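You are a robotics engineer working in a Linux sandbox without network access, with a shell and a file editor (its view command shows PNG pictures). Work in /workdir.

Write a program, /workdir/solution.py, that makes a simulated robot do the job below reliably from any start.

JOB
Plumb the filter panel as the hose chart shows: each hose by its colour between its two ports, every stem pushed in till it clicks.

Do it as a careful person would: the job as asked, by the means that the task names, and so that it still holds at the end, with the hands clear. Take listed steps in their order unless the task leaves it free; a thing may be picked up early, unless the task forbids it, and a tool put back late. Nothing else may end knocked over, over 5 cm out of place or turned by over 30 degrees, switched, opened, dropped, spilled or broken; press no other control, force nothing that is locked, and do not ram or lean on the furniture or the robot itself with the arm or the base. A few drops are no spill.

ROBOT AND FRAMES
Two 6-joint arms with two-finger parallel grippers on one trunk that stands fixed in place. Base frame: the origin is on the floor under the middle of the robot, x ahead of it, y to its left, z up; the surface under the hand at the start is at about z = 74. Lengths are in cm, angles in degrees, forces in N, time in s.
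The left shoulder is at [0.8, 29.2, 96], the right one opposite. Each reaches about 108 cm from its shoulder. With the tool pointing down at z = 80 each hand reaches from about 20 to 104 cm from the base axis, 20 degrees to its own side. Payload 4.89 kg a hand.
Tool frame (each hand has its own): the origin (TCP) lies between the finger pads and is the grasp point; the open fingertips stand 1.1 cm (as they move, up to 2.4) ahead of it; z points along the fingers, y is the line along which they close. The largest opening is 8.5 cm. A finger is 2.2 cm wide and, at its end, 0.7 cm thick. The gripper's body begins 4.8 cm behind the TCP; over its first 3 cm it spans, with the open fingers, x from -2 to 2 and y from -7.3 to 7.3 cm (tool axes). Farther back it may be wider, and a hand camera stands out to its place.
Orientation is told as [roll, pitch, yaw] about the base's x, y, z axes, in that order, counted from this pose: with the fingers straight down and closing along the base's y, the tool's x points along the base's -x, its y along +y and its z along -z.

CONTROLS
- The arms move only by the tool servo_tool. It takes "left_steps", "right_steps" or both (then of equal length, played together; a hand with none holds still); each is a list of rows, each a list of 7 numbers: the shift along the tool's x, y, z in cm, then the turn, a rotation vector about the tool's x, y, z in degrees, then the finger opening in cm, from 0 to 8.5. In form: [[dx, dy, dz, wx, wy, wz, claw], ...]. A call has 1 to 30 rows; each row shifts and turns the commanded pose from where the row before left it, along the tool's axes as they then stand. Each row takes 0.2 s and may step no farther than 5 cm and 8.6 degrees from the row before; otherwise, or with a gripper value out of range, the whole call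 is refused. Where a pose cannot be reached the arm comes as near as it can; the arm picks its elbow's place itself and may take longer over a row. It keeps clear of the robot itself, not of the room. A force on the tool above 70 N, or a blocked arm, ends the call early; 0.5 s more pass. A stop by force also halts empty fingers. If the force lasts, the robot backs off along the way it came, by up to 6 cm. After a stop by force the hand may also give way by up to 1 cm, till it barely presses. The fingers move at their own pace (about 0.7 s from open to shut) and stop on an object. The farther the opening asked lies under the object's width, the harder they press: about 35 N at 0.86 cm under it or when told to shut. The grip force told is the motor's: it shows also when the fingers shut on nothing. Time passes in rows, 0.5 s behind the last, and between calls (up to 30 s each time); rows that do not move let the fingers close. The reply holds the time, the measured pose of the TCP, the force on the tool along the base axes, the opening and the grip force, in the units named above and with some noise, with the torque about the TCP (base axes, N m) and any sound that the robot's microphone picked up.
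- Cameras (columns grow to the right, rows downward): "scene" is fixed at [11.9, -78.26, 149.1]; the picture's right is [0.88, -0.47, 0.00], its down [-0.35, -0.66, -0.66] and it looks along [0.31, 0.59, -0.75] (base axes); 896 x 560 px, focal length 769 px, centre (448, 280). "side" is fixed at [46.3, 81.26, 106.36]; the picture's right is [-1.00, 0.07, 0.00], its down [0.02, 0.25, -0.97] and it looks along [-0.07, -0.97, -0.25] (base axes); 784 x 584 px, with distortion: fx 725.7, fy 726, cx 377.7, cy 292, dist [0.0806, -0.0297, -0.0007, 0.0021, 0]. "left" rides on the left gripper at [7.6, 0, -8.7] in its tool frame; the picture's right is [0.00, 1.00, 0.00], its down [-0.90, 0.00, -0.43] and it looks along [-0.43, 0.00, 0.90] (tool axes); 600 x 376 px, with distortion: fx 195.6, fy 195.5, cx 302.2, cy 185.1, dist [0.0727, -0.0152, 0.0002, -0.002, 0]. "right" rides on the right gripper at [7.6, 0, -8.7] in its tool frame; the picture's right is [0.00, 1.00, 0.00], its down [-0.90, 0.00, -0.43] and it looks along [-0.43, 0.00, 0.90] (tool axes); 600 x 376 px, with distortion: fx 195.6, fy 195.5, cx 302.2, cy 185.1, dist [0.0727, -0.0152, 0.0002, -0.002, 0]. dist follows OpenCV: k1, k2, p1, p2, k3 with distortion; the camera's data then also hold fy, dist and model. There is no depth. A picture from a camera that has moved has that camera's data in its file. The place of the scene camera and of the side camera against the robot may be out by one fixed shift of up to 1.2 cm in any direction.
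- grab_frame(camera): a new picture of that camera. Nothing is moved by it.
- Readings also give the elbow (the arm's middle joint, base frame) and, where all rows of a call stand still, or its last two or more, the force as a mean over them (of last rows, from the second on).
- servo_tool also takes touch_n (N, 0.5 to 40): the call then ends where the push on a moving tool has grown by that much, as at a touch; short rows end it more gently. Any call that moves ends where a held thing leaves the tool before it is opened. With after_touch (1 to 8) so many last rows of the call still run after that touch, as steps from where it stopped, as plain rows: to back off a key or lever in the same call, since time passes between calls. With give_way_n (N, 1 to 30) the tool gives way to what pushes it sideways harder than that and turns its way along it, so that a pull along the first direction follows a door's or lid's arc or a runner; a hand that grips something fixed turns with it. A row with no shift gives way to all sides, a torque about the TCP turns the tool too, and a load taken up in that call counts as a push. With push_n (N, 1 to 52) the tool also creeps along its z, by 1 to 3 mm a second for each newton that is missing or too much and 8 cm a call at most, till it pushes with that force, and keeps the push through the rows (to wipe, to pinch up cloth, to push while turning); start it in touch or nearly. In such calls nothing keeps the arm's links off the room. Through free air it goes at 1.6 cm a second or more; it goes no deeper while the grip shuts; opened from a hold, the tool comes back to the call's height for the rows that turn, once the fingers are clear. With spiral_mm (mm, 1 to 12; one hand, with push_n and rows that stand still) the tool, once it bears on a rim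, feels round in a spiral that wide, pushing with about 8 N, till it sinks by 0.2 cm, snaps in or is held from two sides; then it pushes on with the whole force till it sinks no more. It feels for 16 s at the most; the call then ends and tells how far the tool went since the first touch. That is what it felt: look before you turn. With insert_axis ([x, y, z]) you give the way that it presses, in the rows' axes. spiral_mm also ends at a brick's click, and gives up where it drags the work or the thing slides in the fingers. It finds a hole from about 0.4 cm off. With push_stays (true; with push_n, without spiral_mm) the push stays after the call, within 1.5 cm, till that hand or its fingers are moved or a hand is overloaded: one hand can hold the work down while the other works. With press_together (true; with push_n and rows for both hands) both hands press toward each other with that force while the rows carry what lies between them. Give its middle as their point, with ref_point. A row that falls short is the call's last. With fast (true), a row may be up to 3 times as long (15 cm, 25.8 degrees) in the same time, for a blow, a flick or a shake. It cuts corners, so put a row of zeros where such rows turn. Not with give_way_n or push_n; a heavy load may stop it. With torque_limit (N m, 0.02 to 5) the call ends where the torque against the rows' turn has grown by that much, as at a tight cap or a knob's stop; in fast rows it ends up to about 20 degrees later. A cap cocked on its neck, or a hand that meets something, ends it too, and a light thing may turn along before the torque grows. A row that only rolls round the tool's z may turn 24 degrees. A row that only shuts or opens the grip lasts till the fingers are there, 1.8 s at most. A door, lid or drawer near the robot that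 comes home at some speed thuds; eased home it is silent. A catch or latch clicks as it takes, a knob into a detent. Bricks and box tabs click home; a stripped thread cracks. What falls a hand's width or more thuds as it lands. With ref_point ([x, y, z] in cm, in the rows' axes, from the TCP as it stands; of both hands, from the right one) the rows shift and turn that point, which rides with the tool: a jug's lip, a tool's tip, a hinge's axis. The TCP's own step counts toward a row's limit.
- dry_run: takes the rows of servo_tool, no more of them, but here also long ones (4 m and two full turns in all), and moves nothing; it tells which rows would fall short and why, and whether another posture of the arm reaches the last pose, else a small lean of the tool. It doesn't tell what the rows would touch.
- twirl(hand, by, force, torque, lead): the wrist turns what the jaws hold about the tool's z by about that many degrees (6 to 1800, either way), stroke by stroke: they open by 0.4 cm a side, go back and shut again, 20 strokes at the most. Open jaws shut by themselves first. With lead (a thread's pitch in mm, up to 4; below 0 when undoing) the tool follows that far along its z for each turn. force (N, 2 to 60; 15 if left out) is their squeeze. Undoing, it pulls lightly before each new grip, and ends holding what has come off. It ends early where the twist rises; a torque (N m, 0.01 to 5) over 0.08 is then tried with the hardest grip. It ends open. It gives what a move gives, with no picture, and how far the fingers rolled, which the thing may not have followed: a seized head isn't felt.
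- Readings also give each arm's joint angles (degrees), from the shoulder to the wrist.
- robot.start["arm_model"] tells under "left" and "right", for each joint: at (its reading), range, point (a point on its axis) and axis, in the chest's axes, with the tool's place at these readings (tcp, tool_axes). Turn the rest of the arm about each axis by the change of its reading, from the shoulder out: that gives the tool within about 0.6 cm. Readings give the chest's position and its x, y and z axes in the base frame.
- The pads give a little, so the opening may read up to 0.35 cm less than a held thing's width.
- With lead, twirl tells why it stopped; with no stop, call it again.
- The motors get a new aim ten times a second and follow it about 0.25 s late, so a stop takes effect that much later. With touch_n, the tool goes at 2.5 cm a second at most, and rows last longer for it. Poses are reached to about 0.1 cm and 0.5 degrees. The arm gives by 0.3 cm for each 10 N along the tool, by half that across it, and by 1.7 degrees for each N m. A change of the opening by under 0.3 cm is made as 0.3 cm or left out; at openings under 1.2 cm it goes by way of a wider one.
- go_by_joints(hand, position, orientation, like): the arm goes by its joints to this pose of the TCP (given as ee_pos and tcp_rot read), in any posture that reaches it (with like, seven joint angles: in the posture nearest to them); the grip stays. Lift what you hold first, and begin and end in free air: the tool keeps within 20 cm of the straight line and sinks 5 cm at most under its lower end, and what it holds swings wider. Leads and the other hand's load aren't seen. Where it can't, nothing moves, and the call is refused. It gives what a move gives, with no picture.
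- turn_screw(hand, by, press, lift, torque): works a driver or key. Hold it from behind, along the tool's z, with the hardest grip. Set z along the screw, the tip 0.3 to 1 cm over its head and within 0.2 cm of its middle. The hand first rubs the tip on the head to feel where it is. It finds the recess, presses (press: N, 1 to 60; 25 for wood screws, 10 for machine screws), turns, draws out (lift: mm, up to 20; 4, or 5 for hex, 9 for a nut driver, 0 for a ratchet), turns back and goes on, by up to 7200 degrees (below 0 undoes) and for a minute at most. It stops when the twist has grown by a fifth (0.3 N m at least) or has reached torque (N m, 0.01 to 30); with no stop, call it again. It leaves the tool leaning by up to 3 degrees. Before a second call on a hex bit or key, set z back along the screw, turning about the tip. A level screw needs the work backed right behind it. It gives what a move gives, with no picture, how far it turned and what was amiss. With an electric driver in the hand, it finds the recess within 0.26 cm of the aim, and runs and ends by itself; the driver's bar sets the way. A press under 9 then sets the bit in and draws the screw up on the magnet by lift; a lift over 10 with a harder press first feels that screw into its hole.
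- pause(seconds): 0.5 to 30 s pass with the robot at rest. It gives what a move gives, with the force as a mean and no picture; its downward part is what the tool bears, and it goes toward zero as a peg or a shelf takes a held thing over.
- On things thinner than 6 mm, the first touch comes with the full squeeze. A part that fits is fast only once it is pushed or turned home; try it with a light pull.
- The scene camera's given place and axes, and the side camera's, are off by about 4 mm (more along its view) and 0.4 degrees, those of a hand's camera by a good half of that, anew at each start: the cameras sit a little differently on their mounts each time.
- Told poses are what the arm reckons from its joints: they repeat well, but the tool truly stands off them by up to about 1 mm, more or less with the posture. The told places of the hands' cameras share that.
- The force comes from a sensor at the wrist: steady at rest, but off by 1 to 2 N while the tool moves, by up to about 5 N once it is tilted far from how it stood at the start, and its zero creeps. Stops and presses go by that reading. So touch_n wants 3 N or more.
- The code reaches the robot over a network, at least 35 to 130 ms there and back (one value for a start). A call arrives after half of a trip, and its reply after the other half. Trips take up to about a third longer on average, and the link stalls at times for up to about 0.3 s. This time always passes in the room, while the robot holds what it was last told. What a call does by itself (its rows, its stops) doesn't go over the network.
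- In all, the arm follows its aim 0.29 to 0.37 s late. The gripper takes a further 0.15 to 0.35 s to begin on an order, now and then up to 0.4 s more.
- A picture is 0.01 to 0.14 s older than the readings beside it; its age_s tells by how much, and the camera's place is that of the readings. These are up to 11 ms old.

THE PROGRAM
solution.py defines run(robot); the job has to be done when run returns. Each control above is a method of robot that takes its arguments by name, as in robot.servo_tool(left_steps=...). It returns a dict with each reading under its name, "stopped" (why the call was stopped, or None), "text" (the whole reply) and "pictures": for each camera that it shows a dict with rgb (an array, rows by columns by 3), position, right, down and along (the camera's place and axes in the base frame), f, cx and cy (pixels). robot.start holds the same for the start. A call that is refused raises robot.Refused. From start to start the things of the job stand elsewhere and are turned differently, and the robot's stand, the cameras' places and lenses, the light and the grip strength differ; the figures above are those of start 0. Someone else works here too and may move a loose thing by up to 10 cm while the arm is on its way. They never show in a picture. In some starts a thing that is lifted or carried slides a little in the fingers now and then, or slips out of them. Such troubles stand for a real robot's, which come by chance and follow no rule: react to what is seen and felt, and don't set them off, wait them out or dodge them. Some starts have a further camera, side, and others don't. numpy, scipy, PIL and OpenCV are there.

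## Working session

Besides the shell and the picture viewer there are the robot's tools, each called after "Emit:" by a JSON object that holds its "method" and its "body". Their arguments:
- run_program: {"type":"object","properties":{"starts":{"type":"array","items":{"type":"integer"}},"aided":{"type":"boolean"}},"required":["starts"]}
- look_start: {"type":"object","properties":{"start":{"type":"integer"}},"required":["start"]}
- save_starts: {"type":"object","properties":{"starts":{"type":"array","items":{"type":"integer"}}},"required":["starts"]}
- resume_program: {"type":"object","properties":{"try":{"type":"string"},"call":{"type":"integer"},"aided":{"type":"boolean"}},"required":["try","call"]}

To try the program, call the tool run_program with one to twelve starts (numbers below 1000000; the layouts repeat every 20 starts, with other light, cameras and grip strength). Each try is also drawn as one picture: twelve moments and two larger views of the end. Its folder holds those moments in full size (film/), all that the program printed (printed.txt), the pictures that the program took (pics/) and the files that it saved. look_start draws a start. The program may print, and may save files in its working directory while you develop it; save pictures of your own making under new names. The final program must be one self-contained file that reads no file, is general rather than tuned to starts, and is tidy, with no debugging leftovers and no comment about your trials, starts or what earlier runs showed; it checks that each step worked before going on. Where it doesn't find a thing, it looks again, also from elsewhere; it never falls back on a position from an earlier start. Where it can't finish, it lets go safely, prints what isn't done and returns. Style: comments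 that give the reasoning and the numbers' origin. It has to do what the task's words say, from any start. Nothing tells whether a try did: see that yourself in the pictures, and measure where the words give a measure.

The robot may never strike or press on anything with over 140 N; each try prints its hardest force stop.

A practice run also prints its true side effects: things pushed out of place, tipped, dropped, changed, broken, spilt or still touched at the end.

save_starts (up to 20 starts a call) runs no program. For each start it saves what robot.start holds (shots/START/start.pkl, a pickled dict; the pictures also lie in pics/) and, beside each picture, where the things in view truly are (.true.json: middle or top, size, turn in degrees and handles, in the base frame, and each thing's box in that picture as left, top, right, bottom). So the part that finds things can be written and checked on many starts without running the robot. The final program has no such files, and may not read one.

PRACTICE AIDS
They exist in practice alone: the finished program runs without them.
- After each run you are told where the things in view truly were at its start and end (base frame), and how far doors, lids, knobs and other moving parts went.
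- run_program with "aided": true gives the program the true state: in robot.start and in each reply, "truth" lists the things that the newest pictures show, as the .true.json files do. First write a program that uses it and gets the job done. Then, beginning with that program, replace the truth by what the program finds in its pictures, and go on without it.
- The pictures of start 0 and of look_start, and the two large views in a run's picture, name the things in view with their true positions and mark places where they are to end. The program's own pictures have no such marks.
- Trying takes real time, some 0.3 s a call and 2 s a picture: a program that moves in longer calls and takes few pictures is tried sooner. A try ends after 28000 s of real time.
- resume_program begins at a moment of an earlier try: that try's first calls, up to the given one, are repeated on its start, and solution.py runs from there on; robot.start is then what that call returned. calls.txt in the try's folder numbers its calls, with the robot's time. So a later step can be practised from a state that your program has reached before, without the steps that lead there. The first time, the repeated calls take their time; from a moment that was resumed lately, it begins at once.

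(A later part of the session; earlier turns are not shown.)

```bash
cd /workdir && sed -n 1,270p src/z_main.py
```

```text
# ------------------------------------------------------------------------------------------------------------ the job
MOST_SHIFTS = 6                         # of loose hoses, for one link


class Plumber:
    def __init__(self, robot):
        self.arms = [Arm(robot, 'left'), Arm(robot, 'right')]
        self.room = Room(self.arms)
        self.working = None
        self.put_back = None            # how to get rid of what the hand holds, should the step fail
        self.may_have_dropped = False
        self.links = []

    @property
    def panel(self):
        return self.room.panel

    # ---- getting about
    def go(self, arm, pose, load=NO_LOAD):
        """Move through free air to the pose; False if there is no way there."""
        path = self.room.route(arm, pose, load)
        if path is None or not arm.gets_through(path):
            return False
        self.arrive(arm, pose, arm.follow(path))
        return True

    def move(self, arm, *poses, **options):
        self.arrive(arm, poses[-1], arm.move(*poses, **options))

    def arrive(self, arm, pose, stopped):
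        if stopped or arm.distance(pose) > 1.5:
            raise Trouble(f'the {arm.name} arm did not get through: {stopped or "it fell short"}')

    def take(self, arm, *poses, radius=BODY_RADIUS):
        """Bring the open fingers round a plug and shut them. A touch on the way stops the hand before it shoves
        anything; near the end it is likely to be the next plug, which a little more force wedges aside."""
        if arm.move(*poses, step=0.5, touch_n=6) and 0.2 < arm.distance(poses[-1]) < 1.2:
            arm.move(shifted(poses[-1], 0.3 * unit(poses[-1][:3] - arm.pose[:3])), poses[-1], step=0.2, touch_n=10)
        if arm.distance(poses[-1]) > 0.4:
            raise Trouble('the fingers met something on their way')
        arm.grip(0.)
        self.check_hold(arm, radius)

    def check_hold(self, arm, radius=BODY_RADIUS):
        width = float(arm.read('grip_width'))
        if abs(width - 2 * radius) > 0.28:
            raise Trouble(f'the fingers are {width:.1f} cm apart instead of {2 * radius:.1f}')

    def park(self, arm):
        if np.linalg.norm(arm.pose - arm.rest) > 3 and not self.go(arm, arm.rest):
            raise Trouble(f'the {arm.name} arm has no way back')

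    def use(self, arm):
        """Only one arm works at a time."""
        if arm is not self.working:
            self.park(self.arms[arm is self.arms[0]])
            self.working = arm

    def look_round(self, arm, choices):
        """One view for each list of poses, from the first of them that the arm can get to."""
        self.use(arm)
        return [arm.look() for poses in choices
                if any(self.go(arm, pose) for pose, room in zip(poses, self.room.clearance(arm, poses)) if room > 1.2)]

    # ---- panel and chart
    def find_panel(self, arm):
        """Look down on the table, first where the panel last was, until it is in plain view."""
        spots = ([self.panel.origin[:2]] if self.panel else []) + [(54, 0), (66, 0), (48, 12), (48, -12), (72, 12), (72, -12)]
        height = self.panel.origin[2] if self.panel else NOMINAL_TABLE + PORT_HEIGHT
        for spot in spots:
            for view in self.look_round(arm, [[camera_pose(np.r_[spot, height], distance, pitch, 0) for distance in (34, 39) for pitch in (8, -5)]]):
                panel, score = search_panel(view, height)
                print('   found', round(score, 2), panel.place.round(2))
                if score > 0.45:
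                    if self.panel is None or np.abs(panel.place - self.panel.place).max() > 0.7:    # else the finer place stays
                        self.room.panel = panel
                    return view
        raise Trouble('the panel was not found')

    def calibrate(self, arm):
        """See the ports from three sides, which tells the panel's place from the error in the camera's mount."""
        pictures = []
        for distance in (24, 30):
            choices = [[camera_pose(self.panel.to_base([0, y * arm.side + yaw / 25, 0]), distance, pitch, self.panel.yaw + yaw)
                        for y in (0, 5, 10, 15) for pitch in ((25, 5, -15) if yaw else (5, -15))] for yaw in (-90, 0, 90)[::arm.side]]
            pictures += [view.picture for view in self.look_round(arm, choices)]
            panel, mount, sightings, error = fit_panel(pictures, self.panel, np.zeros(6), PORTS, True)
            if sightings >= 18 and error < 0.6:
                self.room.panel, arm.mount = panel, mount
                return
        raise Trouble(f'the {arm.name} camera does not see the ports clearly')

    def follow_panel(self, arm, views):
        """The panel stands loose, so its place is checked on the empty ports in every fitting picture."""
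        empty = [port for port in PORTS if not any(port in link.seated for link in self.links)]
        panel, _, sightings, _ = fit_panel([view.picture for view in views], self.panel, arm.mount, empty)
        print('   panel', sightings, round(_, 2), (panel.place - self.panel.place).round(2))
        if sightings:
            self.room.panel = panel
        return sightings

    def study_chart(self, arm):
        views = []
        for y, distances in ((3, (40, 46, 52, 58)), (14, (40, 46, 52)), (-8, (40, 46, 52)), (3, (50, 56))):
            views += self.look_round(arm, [[camera_pose(self.panel.to_base([31, y, 7]), distance, pitch, self.panel.yaw)
                                            for distance in distances for pitch in (-52, -45)]])
            place, score = search_chart(views[-1:], self.panel) if views else (None, 0)
            if score > 0.5:
                self.room.chart = place
                lines = read_chart(views, place)
                if 2 * len(lines) == len(PORTS):
                    # From left to right, so that the hand always has the still empty part of the panel to lean over.
                    # A hose that spans another one's port comes after it.
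                    lines.sort(key=lambda line: [-min(PORTS[port][1] for port in line[1:]), max(PORTS[port][1] for port in line[1:])])
                    self.links = [Link(*line) for line in lines]
                    return
        raise Trouble('the chart could not be read')

    # ---- loose hoses
    def survey(self, side):
        """The views of the table on one side of the panel (1 left, -1 right, 0 the middle), and the hoses that lie there."""
        arm = self.arms[side < 0] if side else self.working
        if side:
            choices = [[camera_pose(self.panel.to_base([x - back, side * y, -PORT_HEIGHT]), distance, pitch, self.panel.yaw + 90 * side)
                        for back in (0, 5, 10, 15) for distance in (26, 31, 37) for pitch in (8, 23, -7)]
                       for x, y in ((-14, 20), (-14, 30), (-14, 40), (12, 40), (12, 30), (12, 20))]
            middle, heights = 29 * side, (0.7, 1.6)
        else:
            choices = [[camera_pose(self.panel.to_base([x, y * arm.side, -4]), distance, pitch, self.panel.yaw + yaw)
                        for distance in (30, 35, 40) for yaw in (90 * arm.side, 0) for pitch in (8, -7)]
                       for x, y in ((-10, 14), (-10, 0), (-10, -14), (6, -14), (6, 0), (6, 14))]
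            middle, heights = 0, np.arange(0.7, 8, 0.9)
        views = self.look_round(arm, choices)
        if len(views) < 2:
            return views, []
        places = np.vstack([level_grid([0, middle, z - PORT_HEIGHT], (36, 28), 0.3).reshape(-1, 3) for z in heights])
        places = self.panel.to_base(places[(side == 0) | (np.abs(places[:, :2]) > [8.5, 15]).any(1)])
        above = replace(self.room, standing={}).distance(places)        # a plug rests on something, or on a hose that does
        return views, search_hoses(views, places[(above > 0.4) & (above < 1.7)], self.panel.table)

    def find_hoses(self, link):
        """Views and hoses of a part of the table that has a hose for the link. The side of its ports is looked at first,
        unless a hose may have fallen on the panel."""
        side = 1 if max(PORTS[port][1] for port in link.ports) >= 0 else -1
        for part in (0, side, -side) if self.may_have_dropped else (side, 0, -side):
            views, hoses = self.survey(part)
            print(' survey', part, [(hose.colour, len(hose.plugs), round(float(hose.burden(hoses).max()), 1)) for hose in hoses])
            if any(hose.colour == link.colour for hose in hoses):
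                return views, hoses
            self.may_have_dropped &= part != 0
        raise Trouble('no hose of that colour is to be seen')

    def look_closer(self, arm, plug, views):
        """A lying plug's pose after a last look from just above it."""
        view = arm.look(PALM_ROW)
        plug = fit_plug([view, *views], plug, 0.15, 4)
        if fit_plug([view], plug, 0.03, 1).score < 0.4:
            raise Trouble('the hose is no longer where it was')
        flat = Plug(plug.colour, [*plug.middle[:2], self.panel.table + BODY_RADIUS], plug.axis * [1, 1, 0])
        flat = fit_plug([view, *views], flat, np.array([0.1, 0.1, 0]), np.array([0, 0, 2]))
        on_table = flat.score > plug.score - 0.05 or max(plug.tip[2], plug.root[2]) < flat.middle[2] + 0.4
        return flat if on_table else plug

    def pick(self, arm, grasp, opening, views, hoses):
        self.use(arm)
        arm.grip(opening)
        pose = grasp.pose
        if not self.go(arm, shifted(pose, 5 * UP)):
            raise Trouble('there is no way to the hose')
        if grasp.radius == BODY_RADIUS:
            plug = self.look_closer(arm, grasp.plug, views)
            pose = grasp.hold.pose(plug.tip, plug.axis, UP)
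            print('   pick', plug.middle.round(2), plug.axis.round(2))
        self.put_back = lambda: self.lay_down(arm, grasp, hoses)
        self.take(arm, shifted(pose, 2 * UP), pose, radius=grasp.radius)

    def lay_down(self, arm, grasp, hoses):
        for pose in plan_laying(self.room, arm, grasp, hoses):
            if self.go(arm, shifted(pose, 6 * UP), grasp.load()):
                print('   lay', self.panel.to_panel(pose[:3]).round(1), pose[3:].round())
                self.check_hold(arm, grasp.radius)
                arm.move(pose, step=0.6, touch_n=8)
                arm.grip(2 * grasp.radius + 1)
                self.put_back = None
                return self.move(arm, shifted(arm.pose, 6 * UP))
        raise Trouble('there is no place for the hose')

    def shift_hose(self, link, views, hoses):
        """Lift a hose out of a heap, or from where it lies badly, and lay it on a free spot."""
        arm, grasp, opening, upending = plan_shift(self.room, self.arms, link, hoses)
        print(' shift', arm.name, grasp.hose.colour, grasp.plug.middle.round(1), grasp.radius, grasp.hold.slant, opening, len(upending))
        link.attempts.append(grasp.pose)
        self.pick(arm, grasp, opening, views, hoses)
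        self.move(arm, *upending, shifted([grasp.pose, *upending][-1], 9 * UP), step=1.2)
        self.check_hold(arm, grasp.radius)
        self.lay_down(arm, grasp, hoses)

    def spread_legs(self, arm, pose):
        """Open the fingers between a hose's legs. The table's friction keeps its plugs apart."""
        self.use(arm)
        arm.grip(0.)
        if not self.go(arm, shifted(pose, 4 * UP)):
            raise Trouble('there is no way to the hose')
        arm.move(shifted(pose, -0.1 * UP), step=0.4, touch_n=5)
        arm.grip(4.2)
        self.move(arm, shifted(pose, 6 * UP))

    def make_ready(self, link, views, hoses, free):
        """Do something about a hose whose plugs cannot be taken as it lies. A finger needs 2.9 cm between two plugs."""
        link.shifts += 1
        link.failures += link.shifts > MOST_SHIFTS
        for hose in free:
            if np.linalg.norm(hose.plugs[0].body - hose.plugs[1].body) < 2.9 and link.shifts % 3:
                if plan := plan_spreading(self.room, self.arms, hose):
                    print(' spread', plan[1].round(1))
                    return self.spread_legs(*plan)
        self.shift_hose(link, views, hoses)

    # ---- plugs into ports
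    def press(self, arm, hold, mouth, idle):
        """Push the plug home; True if it clicked, which takes 20 to 30 N.

        Each step aims at a force straight down, because the arm gives sideways under load and that would jam the stem.
        idle is the force that the sensor told before the plug touched."""
        clicks, aim, heights = arm.sounds.count('snap'), arm.pose[:3], []
        for push in (16, 23, 28, 33, 38, 44):
            aim += arm.lean(push * UP - (arm.read('ft_force') - idle))
            print('    lean', (point_of(arm.pose, hold.tip) - mouth).round(2), (arm.read('ft_force') - idle).round(), arm.read('grip_width'))
            heights.append(point_of(arm.pose, hold.tip)[2])
            if arm.sounds.count('snap') > clicks or arm.reading['stopped'] or heights[0] - heights[-1] > 0.45:
                break                   # so much way without a click means that the plug slides in the fingers
        if not arm.reading['stopped']:  # take the aim back to where the tool is; a stop has done that already
            arm.move(shifted(arm.pose, arm.pose[:3] - aim))
        print('   push', (point_of(arm.pose, hold.tip) - mouth).round(2), 'snap' * (arm.sounds.count('snap') > clicks))
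        return arm.sounds.count('snap') > clicks

    def tap_for_bore(self, arm, hold, mouth, yaw):
        """Tap on the port's top until the stem's tip sinks into the bore's chamfer. Sliding it about instead would
        pivot the plug in the fingers."""
        for along, across in TAPS:
            spot = mouth + along * heading(yaw) + across * heading(yaw + 90)
            arm.move(shifted(arm.pose, 0.35 * UP), hold.upright(spot + 0.35 * UP, yaw), hold.upright(spot - 0.6 * UP, yaw),
                     step=0.12, touch_n=5)
            print('    tap', round(along, 2), round(across, 2), round(point_of(arm.pose, hold.tip)[2] - mouth[2], 2))
            if point_of(arm.pose, hold.tip)[2] < mouth[2] - 0.1:
                return True
        return False

    def seat(self, arm, hold, link, port, yaw):
        """Push the held plug into the port below it until it clicks, and let go."""
        self.check_hold(arm)
        view = arm.look()
        sightings = self.follow_panel(arm, [view])
        mouth, planned = self.panel.port(port), hold
        if not sightings and looks_into(view, mouth) and port not in DARK_PORTS and link.failures < 2:
            raise Trouble(f'{port} is not where it was')        # after that it is put down to glare
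        slants = [planned.slant + pivot for pivot in (0, 7, -7)]
        while slants:
            # The plug may have slid in the fingers. A touch on the port's rim tells by how much.
            hold = hold.corrected(hold.tip, slants.pop(0))
            rim = mouth + 0.6 * heading(yaw + 90)
            self.move(arm, hold.upright(rim + 0.9 * UP, yaw), pivot=hold.tip, step=0.5, touch_n=10)
            idle = arm.read('ft_force')
            touched = arm.move(hold.upright(rim - UP, yaw), step=0.12, touch_n=5)
            self.check_hold(arm)
            slide = point_of(arm.pose, hold.tip)[2] - mouth[2]
            print('   rim', np.round([slide, hold.slant], 2), arm.read('ft_force').round())
            if not touched:
```

```bash
cd /workdir && sed -n 270,530p src/z_main.py
```

```text
            if not touched:
                break
            hold = hold.corrected(hold.tip + slide * hold.axis, hold.slant)
            if not self.tap_for_bore(arm, hold, mouth, yaw):
                break
            arm.servo(np.zeros((3, 6)), push_n=12, spiral_mm=3, insert_axis=hold.axis.tolist(), ref_point=hold.tip.tolist())
            print('   feel', (point_of(arm.pose, hold.tip) - mouth).round(2), (arm.reading['stopped'] or '')[28:60])
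            offset = point_of(arm.pose, hold.tip) - mouth
            if not (0.25 < -offset[2] < CATCH + 0.3 and np.linalg.norm(offset[:2]) < 0.75):
                break                   # the tip is still on the rim, or has slipped off it
            hold = hold.corrected(hold.tip - offset * [1, 1, 0] @ tool_axes(arm.pose[3:]), hold.slant)
            if -offset[2] > CATCH - 0.15:
                return self.push_home(arm, hold, link, port, yaw, idle)
            # A stem that leans by more than about 5 degrees jams half way. It can only have pivoted between the pads,
            # 3 cm above its tip, so the tip's place tells which slant to try next.
            likely = planned.slant + np.degrees((hold.tip - planned.tip) @ planned.side / 3)
            slants.sort(key=lambda slant: abs(slant - likely))
            self.move(arm, shifted(arm.pose, UP * (mouth + UP - point_of(arm.pose, hold.tip))), step=0.6)
        raise Trouble(f'the plug does not go into {port}')

    def push_home(self, arm, hold, link, port, yaw, idle):
        """Click a plug in that stands on the port's catch, and let go. If it is held askew or slides in the fingers, the
        port holds it while they move up to push on its back."""
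        mouth = self.panel.port(port)
        if not self.press(arm, hold, mouth, idle):
            arm.grip(OPEN)
            hold = PUSHING_HOLD
            self.take(arm, hold.upright(mouth - CATCH * UP, yaw), radius=TUBE_RADIUS)
            if not self.press(arm, hold, mouth, idle):
                raise Trouble(f'the plug does not click into {port}')
        link.seated.append(port)
        self.put_back = None
        self.let_go(arm, hold)

    def let_go(self, arm, hold):
        arm.grip(OPEN)
        arm.move(*way_off(arm.pose, hold))

    def first_end(self, link):
        views, hoses = self.find_hoses(link)
        # A hose under another one would take it along. Shifting does not go on for ever, though.
        free = [hose for hose in hoses if hose.colour == link.colour and len(hose.plugs) == 2
                and (hose.burden(hoses).max() < 0.35 or link.shifts >= MOST_SHIFTS)]
        options = []
        for hold in (Hold(), Hold(45), Hold(57)):
            ways = plan_first_end(self.room, self.arms, link, hold) if free else []
            for hose in free:
                for plug, hang in zip(hose.plugs, np.sign(hose.turning) * np.array([1, -1])):
                    grasp = Grasp(hose, plug, hold)
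                    for arm in self.arms:
                        extra, opening = grasp.cost(self.room, arm, hoses)
                        options += [(cost + extra + 10 * hose.overhang(plug) + link.whim(grasp.pose), arm, grasp, opening, port, yaw, hang)
                                    for cost, *way, port, yaw in ways if way == [arm, hang] and extra < np.inf]
            if options:
                break
        else:
            return self.make_ready(link, views, hoses, free)
        _, arm, grasp, opening, port, yaw, hang = min(options, key=lambda option: option[0])
        print(' first', len(hoses), round(_), arm.name, grasp.plug.middle.round(1), opening, port, round(yaw), hang, hold.slant)
        link.attempts.append(grasp.pose)
        self.pick(arm, grasp, opening, views, hoses)
        self.move(arm, shifted(arm.pose, 9 * UP), step=2.5)
        self.check_hold(arm)
        if not self.go(arm, hold.upright(self.panel.port(port) + 6 * UP, yaw), hold.load(hang)):
            raise Trouble(f'there is no way to {port}')
        link.out, link.seen = heading(yaw + 90 * hang), None
        self.seat(arm, hold, link, port, yaw)

    def find_hanging(self, arm, link):
        """The free plug of a hose with one end seated, and the views of it. If it does not hang where it should, the
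        hose is looked at as a whole and followed from its seated end."""
        port = link.seated[0]
        anchor, seated = self.panel.port(port), self.taken_mouths()
        guess, views = hanging_plug(link.colour, hanging_line(anchor, link.out)), []
        for pose in plan_views(self.room, arm, link, port, guess.root, 4):
            views += self.look_round(arm, [[pose]])
            if len(views) >= 2:
                plug, rating = search_hanging(views, guess, seated, self.room)
                print(' hanging', arm.name, len(views), round(rating, 2), plug.middle.round(2))
                if rating > 0.55 - 0.05 * len(views) and np.linalg.norm(plug.middle - guess.middle) < 1.5:
                    link.seen = None
                    return plug, views
        whole = self.look_round(arm, [[pose] for pose in plan_views(self.room, arm, link, port, anchor + 6 * UP + 3 * link.out, 4, 29)])
        own = Plug(link.colour, anchor + SHOULDER * UP, -UP)
        guess = tube_end(whole + views, own, seated)
        print(' traced', len(whole), guess.middle.round(1), guess.axis.round(2))
        views += whole + self.look_round(arm, [[pose] for pose in plan_views(self.room, arm, link, port, guess.root, 2)])
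        plug, rating = search_hanging(views, guess, seated, self.room)
        print(' strayed', len(views), round(rating, 2), plug.middle.round(2))
        if rating < 0.15:
            raise Trouble('the hanging plug is not to be seen')
        first, second = (trace_tube(views, end, HALF_STEPS)[0][0] for end in (own, plug))
        link.seen = self.panel.to_panel(np.vstack([own.body, first, second[::-1]]))
        return plug, views

    def second_end(self, link):
        first, hold = link.seated[0], DEEP_HOLD
        line = hanging_line(self.panel.port(first), link.out)
        arm = min(self.arms, key=lambda arm: 4 * (arm is not self.working)
                  + plan_second_end(self.room, arm, link, hanging_plug(link.colour, line), first, line)[0])
        self.use(arm)
        arm.grip(OPEN)
        plug, views = self.find_hanging(arm, link)
        self.note_hoses()
        self.follow_panel(arm, views)
        cost, grasp, carry = plan_second_end(self.room, arm, link, plug, first, link.line(self.panel))
        print(' second', round(min(cost, 999)), cost < np.inf and (grasp[3:].round(), carry[-1][5]))
        if cost == np.inf or (link.seen is not None and link.failures % 3 == 2):    # a stray plug gets two tries where it is
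            return self.rehang(link, plug)
        link.attempts.append(grasp)
        if not self.go(arm, before_grasp(grasp, 6)):
            raise Trouble('there is no way to the hanging plug')
        plug = search_hanging(views + [arm.look(PALM_ROW)], plug, self.taken_mouths(), self.room)[0]
        print(' final', plug.middle.round(2), plug.axis.round(2))
        grasp = hold.pose(plug.tip, plug.axis, tool_axes(grasp[3:]) @ hold.side)
        self.take(arm, before_grasp(grasp, 4), grasp)
        carry.insert(0, shifted(grasp, 1.5 * UP + 0.5 * unit((plug.middle - line[0]) * [1, 1, 0])))
        self.put_back = lambda: arm.move(*carry[np.argmin([arm.distance(pose) for pose in carry])::-1], grasp,
                                         pivot=hold.tip, touch_n=10)
        self.move(arm, *carry, pivot=hold.tip, step=2.5)
        self.seat(arm, hold, link, link.other(first), carry[-1][5])

    def rehang(self, link, plug):
        """Bring a hanging plug out of a gap that is too narrow for the fingers. Higher up, at its tube, there is room."""
        link.failures += 1
        plans = {arm: plan_rehanging(self.room, arm, link, plug) for arm in self.arms}
        arm = min(plans, key=lambda arm: plans[arm][0])
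        cost, (start, grasp, *carry, _) = plans[arm]
        print(' rehang', arm.name, round(cost, 1), grasp.round(1), carry[-1].round(1))
        link.attempts.append(grasp)
        self.use(arm)
        arm.grip(NARROW)
        if cost == np.inf or not self.go(arm, start):
            raise Trouble('the hanging plug cannot be reached')
        self.take(arm, grasp, radius=TUBE_RADIUS)
        arm.move(*carry, step=1.2, touch_n=8)       # it goes as far as the tube lets it; a harder pull could unseat the hose
        link.seen = None
        arm.grip(NARROW)
        self.move(arm, before_grasp(arm.pose, 5))

    def taken_mouths(self):
        return np.array([self.panel.port(port) for link in self.links for port in link.seated])

    def note_hoses(self):
        """Tell the room how the hoses stand on the panel."""
        self.room.standing = {link: self.panel.to_panel(link.line(self.panel)) for link in self.links if link.seated}

    # ---- checking and mending
    def recover(self):
        """Put back what the hand holds, and get the hand into free air."""
        arm, put_back, self.put_back = self.working, self.put_back, None
        if put_back and arm.opening == 0:
            if arm.grip(0.) > 0.3:
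                arm.move(shifted(arm.pose, 4 * UP), step=1.5)
                with suppress(Trouble):
                    put_back()
            else:
                self.may_have_dropped = True
        arm.grip(OPEN)
        arm.move(shifted(arm.pose, 3 * UP - 3 * tool_axes(arm.pose[3:])[:, 2]), step=2)

    def review(self):
        """Look where the panel is and what its ports have in them, and push home a plug that stands loose."""
        arm = self.working
        above = self.find_panel(arm)
        views = self.look_round(arm, [[camera_pose(self.panel.to_base([0, y, 0]), distance, pitch, self.panel.yaw + yaw + more)
                                       for distance in (28, 33, 38) for pitch in (-35, -22) for more in (0, -np.sign(yaw) * 15)]
                                      for y, yaw in ((-10, 60), (-8, 10), (8, -10), (10, -60))[::-arm.side]])
        self.follow_panel(arm, [above, *views])
        for link in [link for link in self.links if link.seated or link.failures]:
            for port in link.ports:
                rise = plug_rise(views, link.colour, self.panel.port(port))
                print('   review', port, port in link.seated, rise)
                if (rise is not None and rise < 0.15) if port in link.seated else rise is None:
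                    continue
                closer = self.look_round(self.working, [[pose] for pose in plan_views(self.room, self.working, link, port, self.panel.port(port) + 2.6 * UP, 3)])
                rise = plug_rise(closer if len(closer) > 1 else closer + views, link.colour, self.panel.port(port))
                print('   closer', port, len(closer), rise)
                if port in link.seated and (rise is None or rise > 0.3):
                    link.seated.remove(port)
                if port not in link.seated and rise is not None:
                    self.push_again(link, port, rise)
        self.note_hoses()

    def push_again(self, link, port, rise):
        """Take a plug that stands in its port, and push it home."""
        mouth, hold, yaws = self.panel.port(port), PUSHING_HOLD, np.arange(-180., 180, 15)
        room = self.room.including(link, [mouth - 5 * UP])
        poses = np.array([hold.upright(mouth + (rise + 0.3 - STEM_LENGTH) * UP, yaw) for yaw in yaws])
        costs = np.array([seat_costs(room, arm, hold, port, yaws) + link.whim(poses) for arm in self.arms])
        which, best = np.unravel_index(costs.argmin(), costs.shape)
        arm, pose = self.arms[which], poses[best]
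        link.attempts.append(pose)
        self.use(arm)
        arm.grip(OPEN)
        near, far = way_off(pose, hold)
        if not self.go(arm, far):
            raise Trouble(f'there is no way to the plug in {port}')
        idle = arm.read('ft_force')
        self.take(arm, near, pose, radius=TUBE_RADIUS)
        if self.press(arm, hold, mouth, idle) or rise < 0.3:        # one that is already home does not click again
            link.seated.append(port)
        self.let_go(arm, hold)

    def prepare(self):
        left, right = self.arms
        self.find_panel(right)
        self.calibrate(right)
        self.study_chart(right)
        self.calibrate(left)

    def work(self):
        """One step after the other. The panel is reviewed after any trouble, and at the end. A link that keeps failing
        waits for the others, and is given up in the end."""
        sure = True
        for _ in range(60):
            link = min([link for link in self.links if len(link.seated) < 2 and link.failures < 8],
                       key=lambda link: link.failures // 4, default=None)
            if link is None and sure:
                return
            pops = sum(arm.sounds.count('pop') for arm in self.arms)
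            print(' ##', link, sure, round(self.working.reading['t']))
            try:
                if not sure:
                    self.review()
                elif link.seated:
                    self.second_end(link)
                else:
                    self.first_end(link)
                sure = (not sure or any(len(link.seated) < 2 for link in self.links)) and pops == sum(arm.sounds.count('pop') for arm in self.arms)
            except Trouble as trouble:
                print(f'{link or "last check"}: {trouble}')
                if link:
                    link.failures += 1
                self.recover()
                sure = not sure         # a review that fails is not repeated at once
            self.note_hoses()

    def finish(self):
        """Take both hands away, and tell what is not done."""
        for arm in self.arms:
            with suppress(Trouble):
                self.park(arm)
        for link in self.links:
            if len(link.seated) < 2:
                print(f'Not done: {link}')


def run(robot):
    plumber = Plumber(robot)
    try:
        plumber.prepare()
        plumber.work()
    except Trouble as trouble:
        print(f'The job is not finished: {trouble}')
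    plumber.finish()
```

```bash
cd /workdir && cat src/d_panel.py src/e_chart.py src/f_room.py
```

```text
# --------------------------------------------------------------------------------------------------------- the panel
class Panel:
    """The panel's place (x, y, z of its frame's origin, and yaw)."""

    def __init__(self, place):
        self.place = np.array(place, float)
        self.origin, self.yaw, self.axes = self.place[:3], self.place[3], about_z(self.place[3])
        self.table = self.origin[2] - PORT_HEIGHT

    def to_base(self, points):
        return np.asarray(points, float) @ self.axes.T + self.origin

    def to_panel(self, points):
        return (np.asarray(points, float) - self.origin) @ self.axes

    def port(self, name):
        return self.to_base([*PORTS[name], 0])


def bore_contrast(grey, step):
    """How much darker (log ratio) each spot of a top view is than the darkest part of a ring round it.

    An empty port is a dark bore of 0.33 cm radius in a flat top of 0.7 cm radius."""
    level = cv2.GaussianBlur(np.log(grey + 12), (0, 0), 0.12 / step)
    ring = [cv2.warpAffine(level, np.float32([[1, 0, x], [0, 1, y]]), level.shape[::-1], borderMode=cv2.BORDER_REPLICATE)
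            for x, y, _ in heading(np.arange(0., 360, 45)) * 0.68 / step]
    return np.min(ring, 0) - level


def search_panel(view, height):
    """The place where the panel fits a picture from above best, and how well (about 1 in plain view).

    Its landmarks stay in sight when hoses are on it: the edge of the white plate, and the black and the blue cartridge."""
    half_depth, half_width, thickness = PLATE
    edge = np.array([(x, side * half_width, 0, side) for x in np.linspace(-9, 9, 8) for side in (-1, 1)]
                    + [(side * half_depth, y, side, 0) for y in (-20, -16, -9, 0, 9, 16, 20) for side in (-1, 1)])
    tops = {y: [(x, y, z + radius) for x in (-4, -1.2, 1.2, 4)] for y, z, radius in CARTRIDGES}

    def fit(places, gap):
        def tint(colour, spots):
            x, y, z = np.transpose(spots)[..., None]
            yaws = places[:, 3:]
            return view.sample(view.tint(colour), places[:, None, :3] + x * heading(yaws) + y * heading(yaws + 90) + z * UP)

        inside, outside = (tint('white', np.c_[edge[:, :2] + k * edge[:, 2:], np.full(len(edge), thickness - PORT_HEIGHT)]) for k in (-gap, gap))
        marks = [np.minimum(inside - outside, 1).mean(1), np.minimum(tint('black', tops[6]) - tint('black', tops[12]), 1).mean(1),
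                 np.minimum(tint('blue', tops[-6]) - tint('blue', tops[6]), 1).mean(1)]
        return 0.7 * marks[0] + 0.3 * np.min(marks, 0)

    def refined(guess):
        return guess + climb(lambda offsets, number: fit(guess + offsets, max(1 - number / 10, 0.25)), [0.7, 0.7, 0, 2], 12)

    middles = level_grid([58, 0, height], (36, 30), 1.2).reshape(-1, 3)
    guesses = [np.c_[middles, np.full(len(middles), yaw)] for yaw in np.arange(-40., 41, 4)]
    guesses = np.array([places[fit(places, 1.2).argmax()] for places in guesses])
    places = np.array([refined(guess) for guess in guesses[np.argsort(-fit(guesses, 1.2))[:6]]])
    scores = fit(places, 0.5)
    return Panel(places[scores.argmax()]), scores.max()


def looks_into(view, mouth):
    """Whether a port is in the picture, and seen steeply enough (37 degrees) for its bore to show."""
    return view.shows(mouth) and unit(view.centre - mouth)[2] > 0.6


def find_bore(view, expected, reach):
    """The pixel of a port's bore within reach of the expected point, or None."""
    if not looks_into(view, expected):
        return None
    step = 0.05
    grid = level_grid(expected, (reach + 1, reach + 1), step)
    grey = view.sample(view.rgb[..., 0].astype(np.float32), grid)       # all port tops, the red one too, are light in red
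    contrast = bore_contrast(grey, step) * (np.linalg.norm(grid - expected, axis=-1) < reach)
    darkest = np.unravel_index(contrast.argmax(), contrast.shape)
    if contrast[darkest] < 0.15:
        return None
    middle = grid[darkest]
    for _ in range(3):
        radius = np.linalg.norm(grid - middle, axis=-1)
        rim = np.percentile(grey[(radius > 0.5) & (radius < 0.7)], 20)
        weight = np.clip(0.7 * rim + 0.3 * grey[darkest] - grey, 0, None) * (radius < 0.55)
        if not weight.any():
            return None
        middle = np.tensordot(weight, grid, 2) / weight.sum()
    return view.pixel(middle)


def fit_panel(pictures, panel, mount, names, free_mount=False):
    """Fit the panel's place, and if asked the camera's mount, to the bores of the named ports in one hand's pictures.

    Returns panel, mount, the number of sightings that agree and their rms error in pixels."""
    grid = np.array([(*PORTS[name], 0) for name in names]).reshape(-1, 3)
    # Spreads: the told mounting errors; the panel may slide and turn, but it stands on the table.
    spread = np.r_[np.repeat([0.25, np.radians(0.25)], 3) * (1 if free_mount else 1e-3), 1, 1, 0.03 if free_mount else 1e-3, 1]
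    x = expected = np.r_[mount, panel.place]
    for reach in (1.0, 0.6, 0.4):
        # Further out from a dark port, the edge of its post could pass for the bore.
        ports = list(zip(Panel(x[6:]).to_base(grid), [min(reach, 0.5) if name in DARK_PORTS else reach for name in names]))
        seen = [[(i, pixel) for i, port in enumerate(ports) if (pixel := find_bore(View(p, x[:6]), *port)) is not None]
                for p in pictures]
        seen = [(p, [i for i, _ in s], np.array([pixel for _, pixel in s])) for p, s in zip(pictures, seen) if s]
        if not seen:
            return panel, mount, 0, np.inf

        def errors(x):
            ports = Panel(x[6:]).to_base(grid)
            return np.concatenate([View(p, x[:6]).pixel(ports[indices]) - pixels for p, indices, pixels in seen])

        x = least_squares(lambda x: np.r_[errors(x).ravel() / 0.4, (x - expected) / spread], x, loss='soft_l1', x_scale=spread).x
    error = np.linalg.norm(errors(x), axis=1)
    good = error < 1.5
    return Panel(x[6:]), x[:6], int(good.sum()), float(np.sqrt(np.sum(error[good] ** 2) / max(good.sum(), 1)))



# --------------------------------------------------------------------------------------------------------- the chart
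# The chart is an A3 sheet on an easel. On it, u runs from the middle to the left and v from the lower edge upward.
# It shows the panel from above; each port is a circle of 1.7 cm radius. All measured in a rectified picture.
CHART_SIZE, CHART_LEAN, CHART_FOOT = (42., 29.7), 30., 1.5      # width and height; lean; lower edge above the table
CHART_PORTS = {name: np.array([0.95 * y, 14.7 + 1.14 * x]) for name, (x, y) in PORTS.items()}


def chart_points(places, spots):
    """Where spots (u, v) of the sheet lie for each place of the chart (x, y, z of its lower edge's middle, and yaw)."""
    places, spots, lean = np.asarray(places)[..., None, :], np.asarray(spots, float), np.radians(CHART_LEAN)
    upward = heading(places[..., 3]) * np.sin(lean) + UP * np.cos(lean)
    return places[..., :3] + spots[..., :1] * heading(places[..., 3] + 90) + spots[..., 1:] * upward


def search_chart(views, panel):
    """The chart's place behind the panel, and how well it fits. The landmarks are the black and the blue cartridge of
    its drawing, 3.7 cm wide, each with white circles at its ends."""
    rows = (6.7, 11, 12.5, 17, 18.5, 22.7)
    inside = [(u, v) for u in (-1.45, 1.45) for v in rows]
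    outside = [(u, v) for u in (-2.3, 2.3) for v in rows] + [(u, v) for u in (-1, 1) for v in (5.5, 23.9)]
    circles = [(u, v + up) for v in (8.3, 21.1) for u, up in ((-1.25, 0.5), (1.25, -0.5), (0, -1.25), (0, 1.25))]
    spots = np.array(inside + outside + circles)
    weights = np.concatenate([np.full(len(part), weight / len(part)) for part, weight in ((inside, 1), (outside, -0.5), (circles, -0.5))])

    def fit(places):
        marks = [np.mean([np.minimum(view.sample(view.tint(colour), chart_points(places, spots + [CHART_PORTS[port][0], 0])) @ weights, 1)
                          for view in views], 0) for colour, port in (('black', 'CARBON IN'), ('blue', 'MEMBRANE IN'))]
        return (np.min(marks, 0) + np.mean(marks, 0)) / 2

    feet = panel.to_base(level_grid([27, 0, CHART_FOOT - PORT_HEIGHT], (16, 22), 0.7)).reshape(-1, 3)
    guesses = [np.c_[feet, np.full(len(feet), panel.yaw + yaw)] for yaw in np.arange(-35, 36, 7.)]
    best = np.vstack(guesses)[np.concatenate([fit(places) for places in guesses]).argmax()]
    place = best + climb(lambda offsets, _: fit(best + offsets), [0.5, 0.5, 0.2, 4], 12)
    return place, fit(place)


def drawn_line(first, second):
    """Spots along the line between two ports, outside their circles. The chart leads a line that would run through
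    a third port of the same row round it, 2.9 cm to the outside."""
    a, b = CHART_PORTS[first], CHART_PORTS[second]
    if a[1] == b[1] and abs(a[0] - b[0]) > 8:
        return np.linspace(a + 2.4 * unit(b - a), b + 2.4 * unit(a - b), 20) + [0, 2.9 * np.sign(a[1] - CHART_PORTS['PURE'][1])]
    return np.linspace(a + 2.2 * unit(b - a), b + 2.2 * unit(a - b), 20)


def read_chart(views, place):
    """The chart's lines as (colour, port, port). A line is a stripe that stands out in its colour from the paper
    0.8 cm to both sides for most of its length; the clearest ones are taken first, and no port has two."""
    found = []
    for first, second in combinations(PORTS, 2):
        line = drawn_line(first, second)
        across = unit(line[-1] - line[0])[::-1] * [1, -1]
        points = chart_points(place, line + (np.arange(-0.3, 0.31, 0.15)[:, None] + [0, -0.8, 0.8])[..., None, None] * across)
        for colour in COLOURS:
            tints = np.array([view.sample(view.tint(colour), points) for view in views])
            clear = np.percentile(tints[:, :, 0] - tints[:, :, 1:].max(2), 40, axis=-1).max()
            found.append((clear * (0.3 if colour == 'black' else 1), colour, first, second))        # colours are dark too
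    lines = []
    for clear, colour, first, second in sorted(found, reverse=True):
        if clear > 0.15 and not any(port in line for line in lines for port in (first, second)):
            lines.append((colour, first, second))
    return lines


# ------------------------------------------------------------------------------------------- room for the hand to move
NO_LOAD = np.empty((0, 4))


def gripper_spheres(opening):
    """The gripper as spheres (x, y, z, radius) in the tool frame, after the robot's description and its pictures."""
    half, tip = opening / 2, 2.4 - 1.3 * (opening / 8.5) ** 2
    side = [(x, half + 0.35, tip - back, 0.35) for x in (-0.75, 0.75) for back in (0.35, 1.4, 2.6)]
    side += [(0, half + 1.2, tip - 4.2, 1.2), (0, 0.6 * half + 3, -4, 1.4), (0, 0.2 * half + 4.9, -7, 1.6),
             (0, 0.5 * half + 1, -4.5, 2), (-4.3, 1, -9.7, 1.3), (-4.3, 1, -11.5, 1.3)]
    middle = [(0, 0, -7.5, 3), (0, 0, -12.5, 3.9), (0, 0, -16, 4), (0, 0, -20, 4.2), (8.1, 0, -10, 1.8), (5.5, 0, -11.5, 1.5)]
    return np.array(side + [(x, -y, z, r) for x, y, z, r in side] + middle)


def arch(a, b):
    """Points along a hose that rises from the ports a and b. It keeps its tight bend, so its legs lean together
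    up to a height of 14 cm."""
    rise = np.linspace(0, 1, 16)[:, None]
    inward = 0.9 * np.clip(1.4 * rise - 0.4, 0, 1) ** 1.3
    return np.vstack([port + ((a + b) / 2 - port) * inward + 14 * UP * rise for port in (a, b)])


@dataclass
class Room:
    """What the hands must keep clear of."""
    arms: list
    panel: Panel = None
    chart: np.ndarray = None                        # middle of its lower edge and yaw
    standing: dict = field(default_factory=dict)    # link -> points along its hose, in the panel frame

    def including(self, link, line):
        """The room as it would be with the link's hose along this line."""
        return replace(self, standing={**self.standing, link: self.panel.to_panel(line)})

    def distance(self, points):
        """From each point to the nearest obstacle. What is not yet located is assumed to fill all its likely room."""
        table = self.panel.table if self.panel else NOMINAL_TABLE
        distance = np.min([points[..., 2] - table, box_distance(points, (-50, -60, 0), (16, 60, 81)),        # own stand
                           box_distance(points, (-50, -25, 0), (9, 25, 104))], 0)                            # and trunk
        if self.panel is None:
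            return np.minimum(distance, points[..., 2] - table - 22)
        local = self.panel.to_panel(points)
        if self.chart is None:
            distance = np.minimum(distance, box_distance(local, (19, -36, -9), (50, 36, 19)))
        else:
            across, upward = chart_points(self.chart, np.eye(2)) - self.chart[:3]
            on_sheet = (points - self.chart[:3]) @ np.c_[across, upward, np.cross(across, upward)]
            half, height = CHART_SIZE[0] / 2, CHART_SIZE[1]
            distance = np.minimum(distance, box_distance(on_sheet, (-half, -3, -0.5), (half, height, 14)))   # with its easel
        distance = np.minimum(distance, box_distance(points - self.panel.origin, *STOCK_CORNER))
        plate = np.array([PLATE[0], PLATE[1], PLATE[2] - PORT_HEIGHT])
        distance = np.minimum(distance, box_distance(local, plate * [-1, -1, 2], plate))
        near = np.all(np.abs(local) < [22, 34, 26], -1)
        local, nearest = local[near], distance[near]
        for y, height, radius in CARTRIDGES:
            nearest = np.minimum(nearest, segment_distance(local, np.array([-5.8, y, height]), np.array([5.8, y, height])) - radius)
        beside_post = np.c_[cKDTree(PORT_GRID[:, :2]).query(local[:, :2])[0], local[:, 2]]
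        nearest = np.minimum(nearest, box_distance(beside_post, (-POST_RADIUS, -PORT_HEIGHT), (POST_RADIUS, 0)))
        if self.standing:
            nearest = np.minimum(nearest, cKDTree(np.vstack(list(self.standing.values()))).query(local)[0] - 0.6)
        distance[near] = nearest
        return distance

    def gaps(self, arm, joints, load, opening):
        """For each row of joint angles, the room round each sphere of gripper, load, wrist and forearm.

        The room that the joints have left counts too, 4 degrees as 1 cm. A hose that is not held upright sags."""
        tcp, axes, links, _ = arm.forward(joints)
        spheres = np.vstack([gripper_spheres(arm.opening if opening is None else opening), load])
        links = np.concatenate([links[:, 3:], (links[:, 2:3] + 3 * links[:, 3:4]) / 4, (links[:, 2:3] + links[:, 3:4]) / 2], 1)
        centres = np.concatenate([links, tcp[:, None] + spheres[:, :3] @ axes.transpose(0, 2, 1)], 1)
        other = self.arms[arm is self.arms[0]]
        distance = np.min([self.distance(centres)] + [segment_distance(centres, *link) - 11 for link in other.resting_links], 0)
        gaps = distance - np.r_[np.full(links.shape[1], 6.5), spheres[:, 3]]
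        if len(load):
            gaps[:, -len(load):] -= 2 * np.linalg.norm((axes @ unit(load[0, :3] - load[1, :3]))[:, :2], axis=1, keepdims=True)
        downward = 80 - angle_between(axes[:, :, 2], -UP)
        return np.c_[gaps, np.c_[np.minimum(joints - arm.limits[:, 0], arm.limits[:, 1] - joints), downward] / 4]

    def pose_gaps(self, arm, poses, load, opening):
        joints, found = arm.inverse(poses)
        return np.where(found[:, None], self.gaps(arm, joints, load, opening), -99.)

    def clearance(self, arm, poses, load=NO_LOAD, opening=None):
        return self.pose_gaps(arm, poses, load, opening).min(1)

    def crowding(self, arm, poses, load=NO_LOAD, opening=None):
        """A cost for each pose that grows as parts come within 2 cm of something; infinite for an overlap."""
        gaps = self.pose_gaps(arm, poses, load, opening)
        return np.where(gaps.min(1) > -0.3, np.sum(np.maximum(2 - gaps, 0) ** 2, 1), np.inf)

    def route(self, arm, goal, load=NO_LOAD):
        """A path of poses through free air to the goal, or None.

        The joints go straight from stop to stop. The stops lie above or behind both ends, and scattered between them.
        Legs are checked only when they are part of the shortest route so far. Each part has to keep 1 cm of room, or
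        what it has at the ends; less than 3 cm costs extra."""
        ends = np.array([arm.pose, goal])
        stops = [shifted(pose, rise * UP - back * tool_axes(pose[3:])[:, 2]) for pose in ends
                 for rise, back in ((3, 0), (8, 0), (15, 0), (22, 0), (0, 5), (4, 8), (10, 12))]
        stops, found = arm.inverse(np.vstack([ends, stops]))
        if not found[:2].all():
            return None
        needed = np.minimum(self.gaps(arm, stops[:2], load, None).min(0) - 0.3, 1)
        random = np.random.default_rng(0)
        stops = stops[found]
        pairs, share = stops[random.integers(len(stops), size=(2, 150))], random.random((150, 1))
        scattered = pairs[0] * share + pairs[1] * (1 - share) + random.normal(size=(150, 6)) * [10, 10, 14, 20, 20, 15]
        stops = np.vstack([stops, scattered[self.gaps(arm, scattered, load, None).min(1) > 3][:30]])
        costs = 2 + np.linalg.norm((stops[:, None] - stops) * [0.5, 0.5, 0.4, 0.2, 0.2, 0.15], axis=-1)
        legs = {}
        for _ in range(150):
            previous = dijkstra(costs, indices=0, return_predecessors=True)[1]
            chain = [1]
            while chain[0] > 0:
                chain.insert(0, previous[chain[0]])
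            if chain[0] < 0:
                break
            fresh = [leg for leg in zip(chain, chain[1:]) if leg not in legs]
            if not fresh:
                return paced(arm, *(np.concatenate(part) for part in zip(*(legs[leg] for leg in zip(chain, chain[1:])))))
            for i, j in fresh:
                joints = np.linspace(stops[i], stops[j], 3 + int(costs[i, j] / 0.7))[1:]
                gaps = self.gaps(arm, joints, load, None)
                legs[i, j] = joints, gaps[:, :-7].min(1)
                costs[i, j] += 0.4 * np.sum(np.maximum(3 - legs[i, j][1], 0) ** 2) if np.all(gaps >= needed) else np.inf
        return None


def paced(arm, joints, room):
    """The poses of the rows along a line of joint angles. The arm cuts corners at speed, so it is slow in tight places."""
    tcp, axes, _, _ = arm.forward(joints)
    turns = np.degrees(Rotation.from_matrix(axes[:-1].transpose(0, 2, 1) @ axes[1:]).magnitude())
    rows = np.maximum(np.linalg.norm(np.diff(tcp, axis=0), axis=1) / 4.4, turns / 7.5) / np.clip(0.35 + room[1:] / 8, 0.45, 1)
    rows = np.r_[0, np.cumsum(rows)]
    tcp, axes, _, _ = arm.forward(np.column_stack([np.interp(np.linspace(0, rows[-1], int(rows[-1]) + 2), rows, angles) for angles in joints.T]))
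    return np.c_[tcp, tool_angles(axes)]
```

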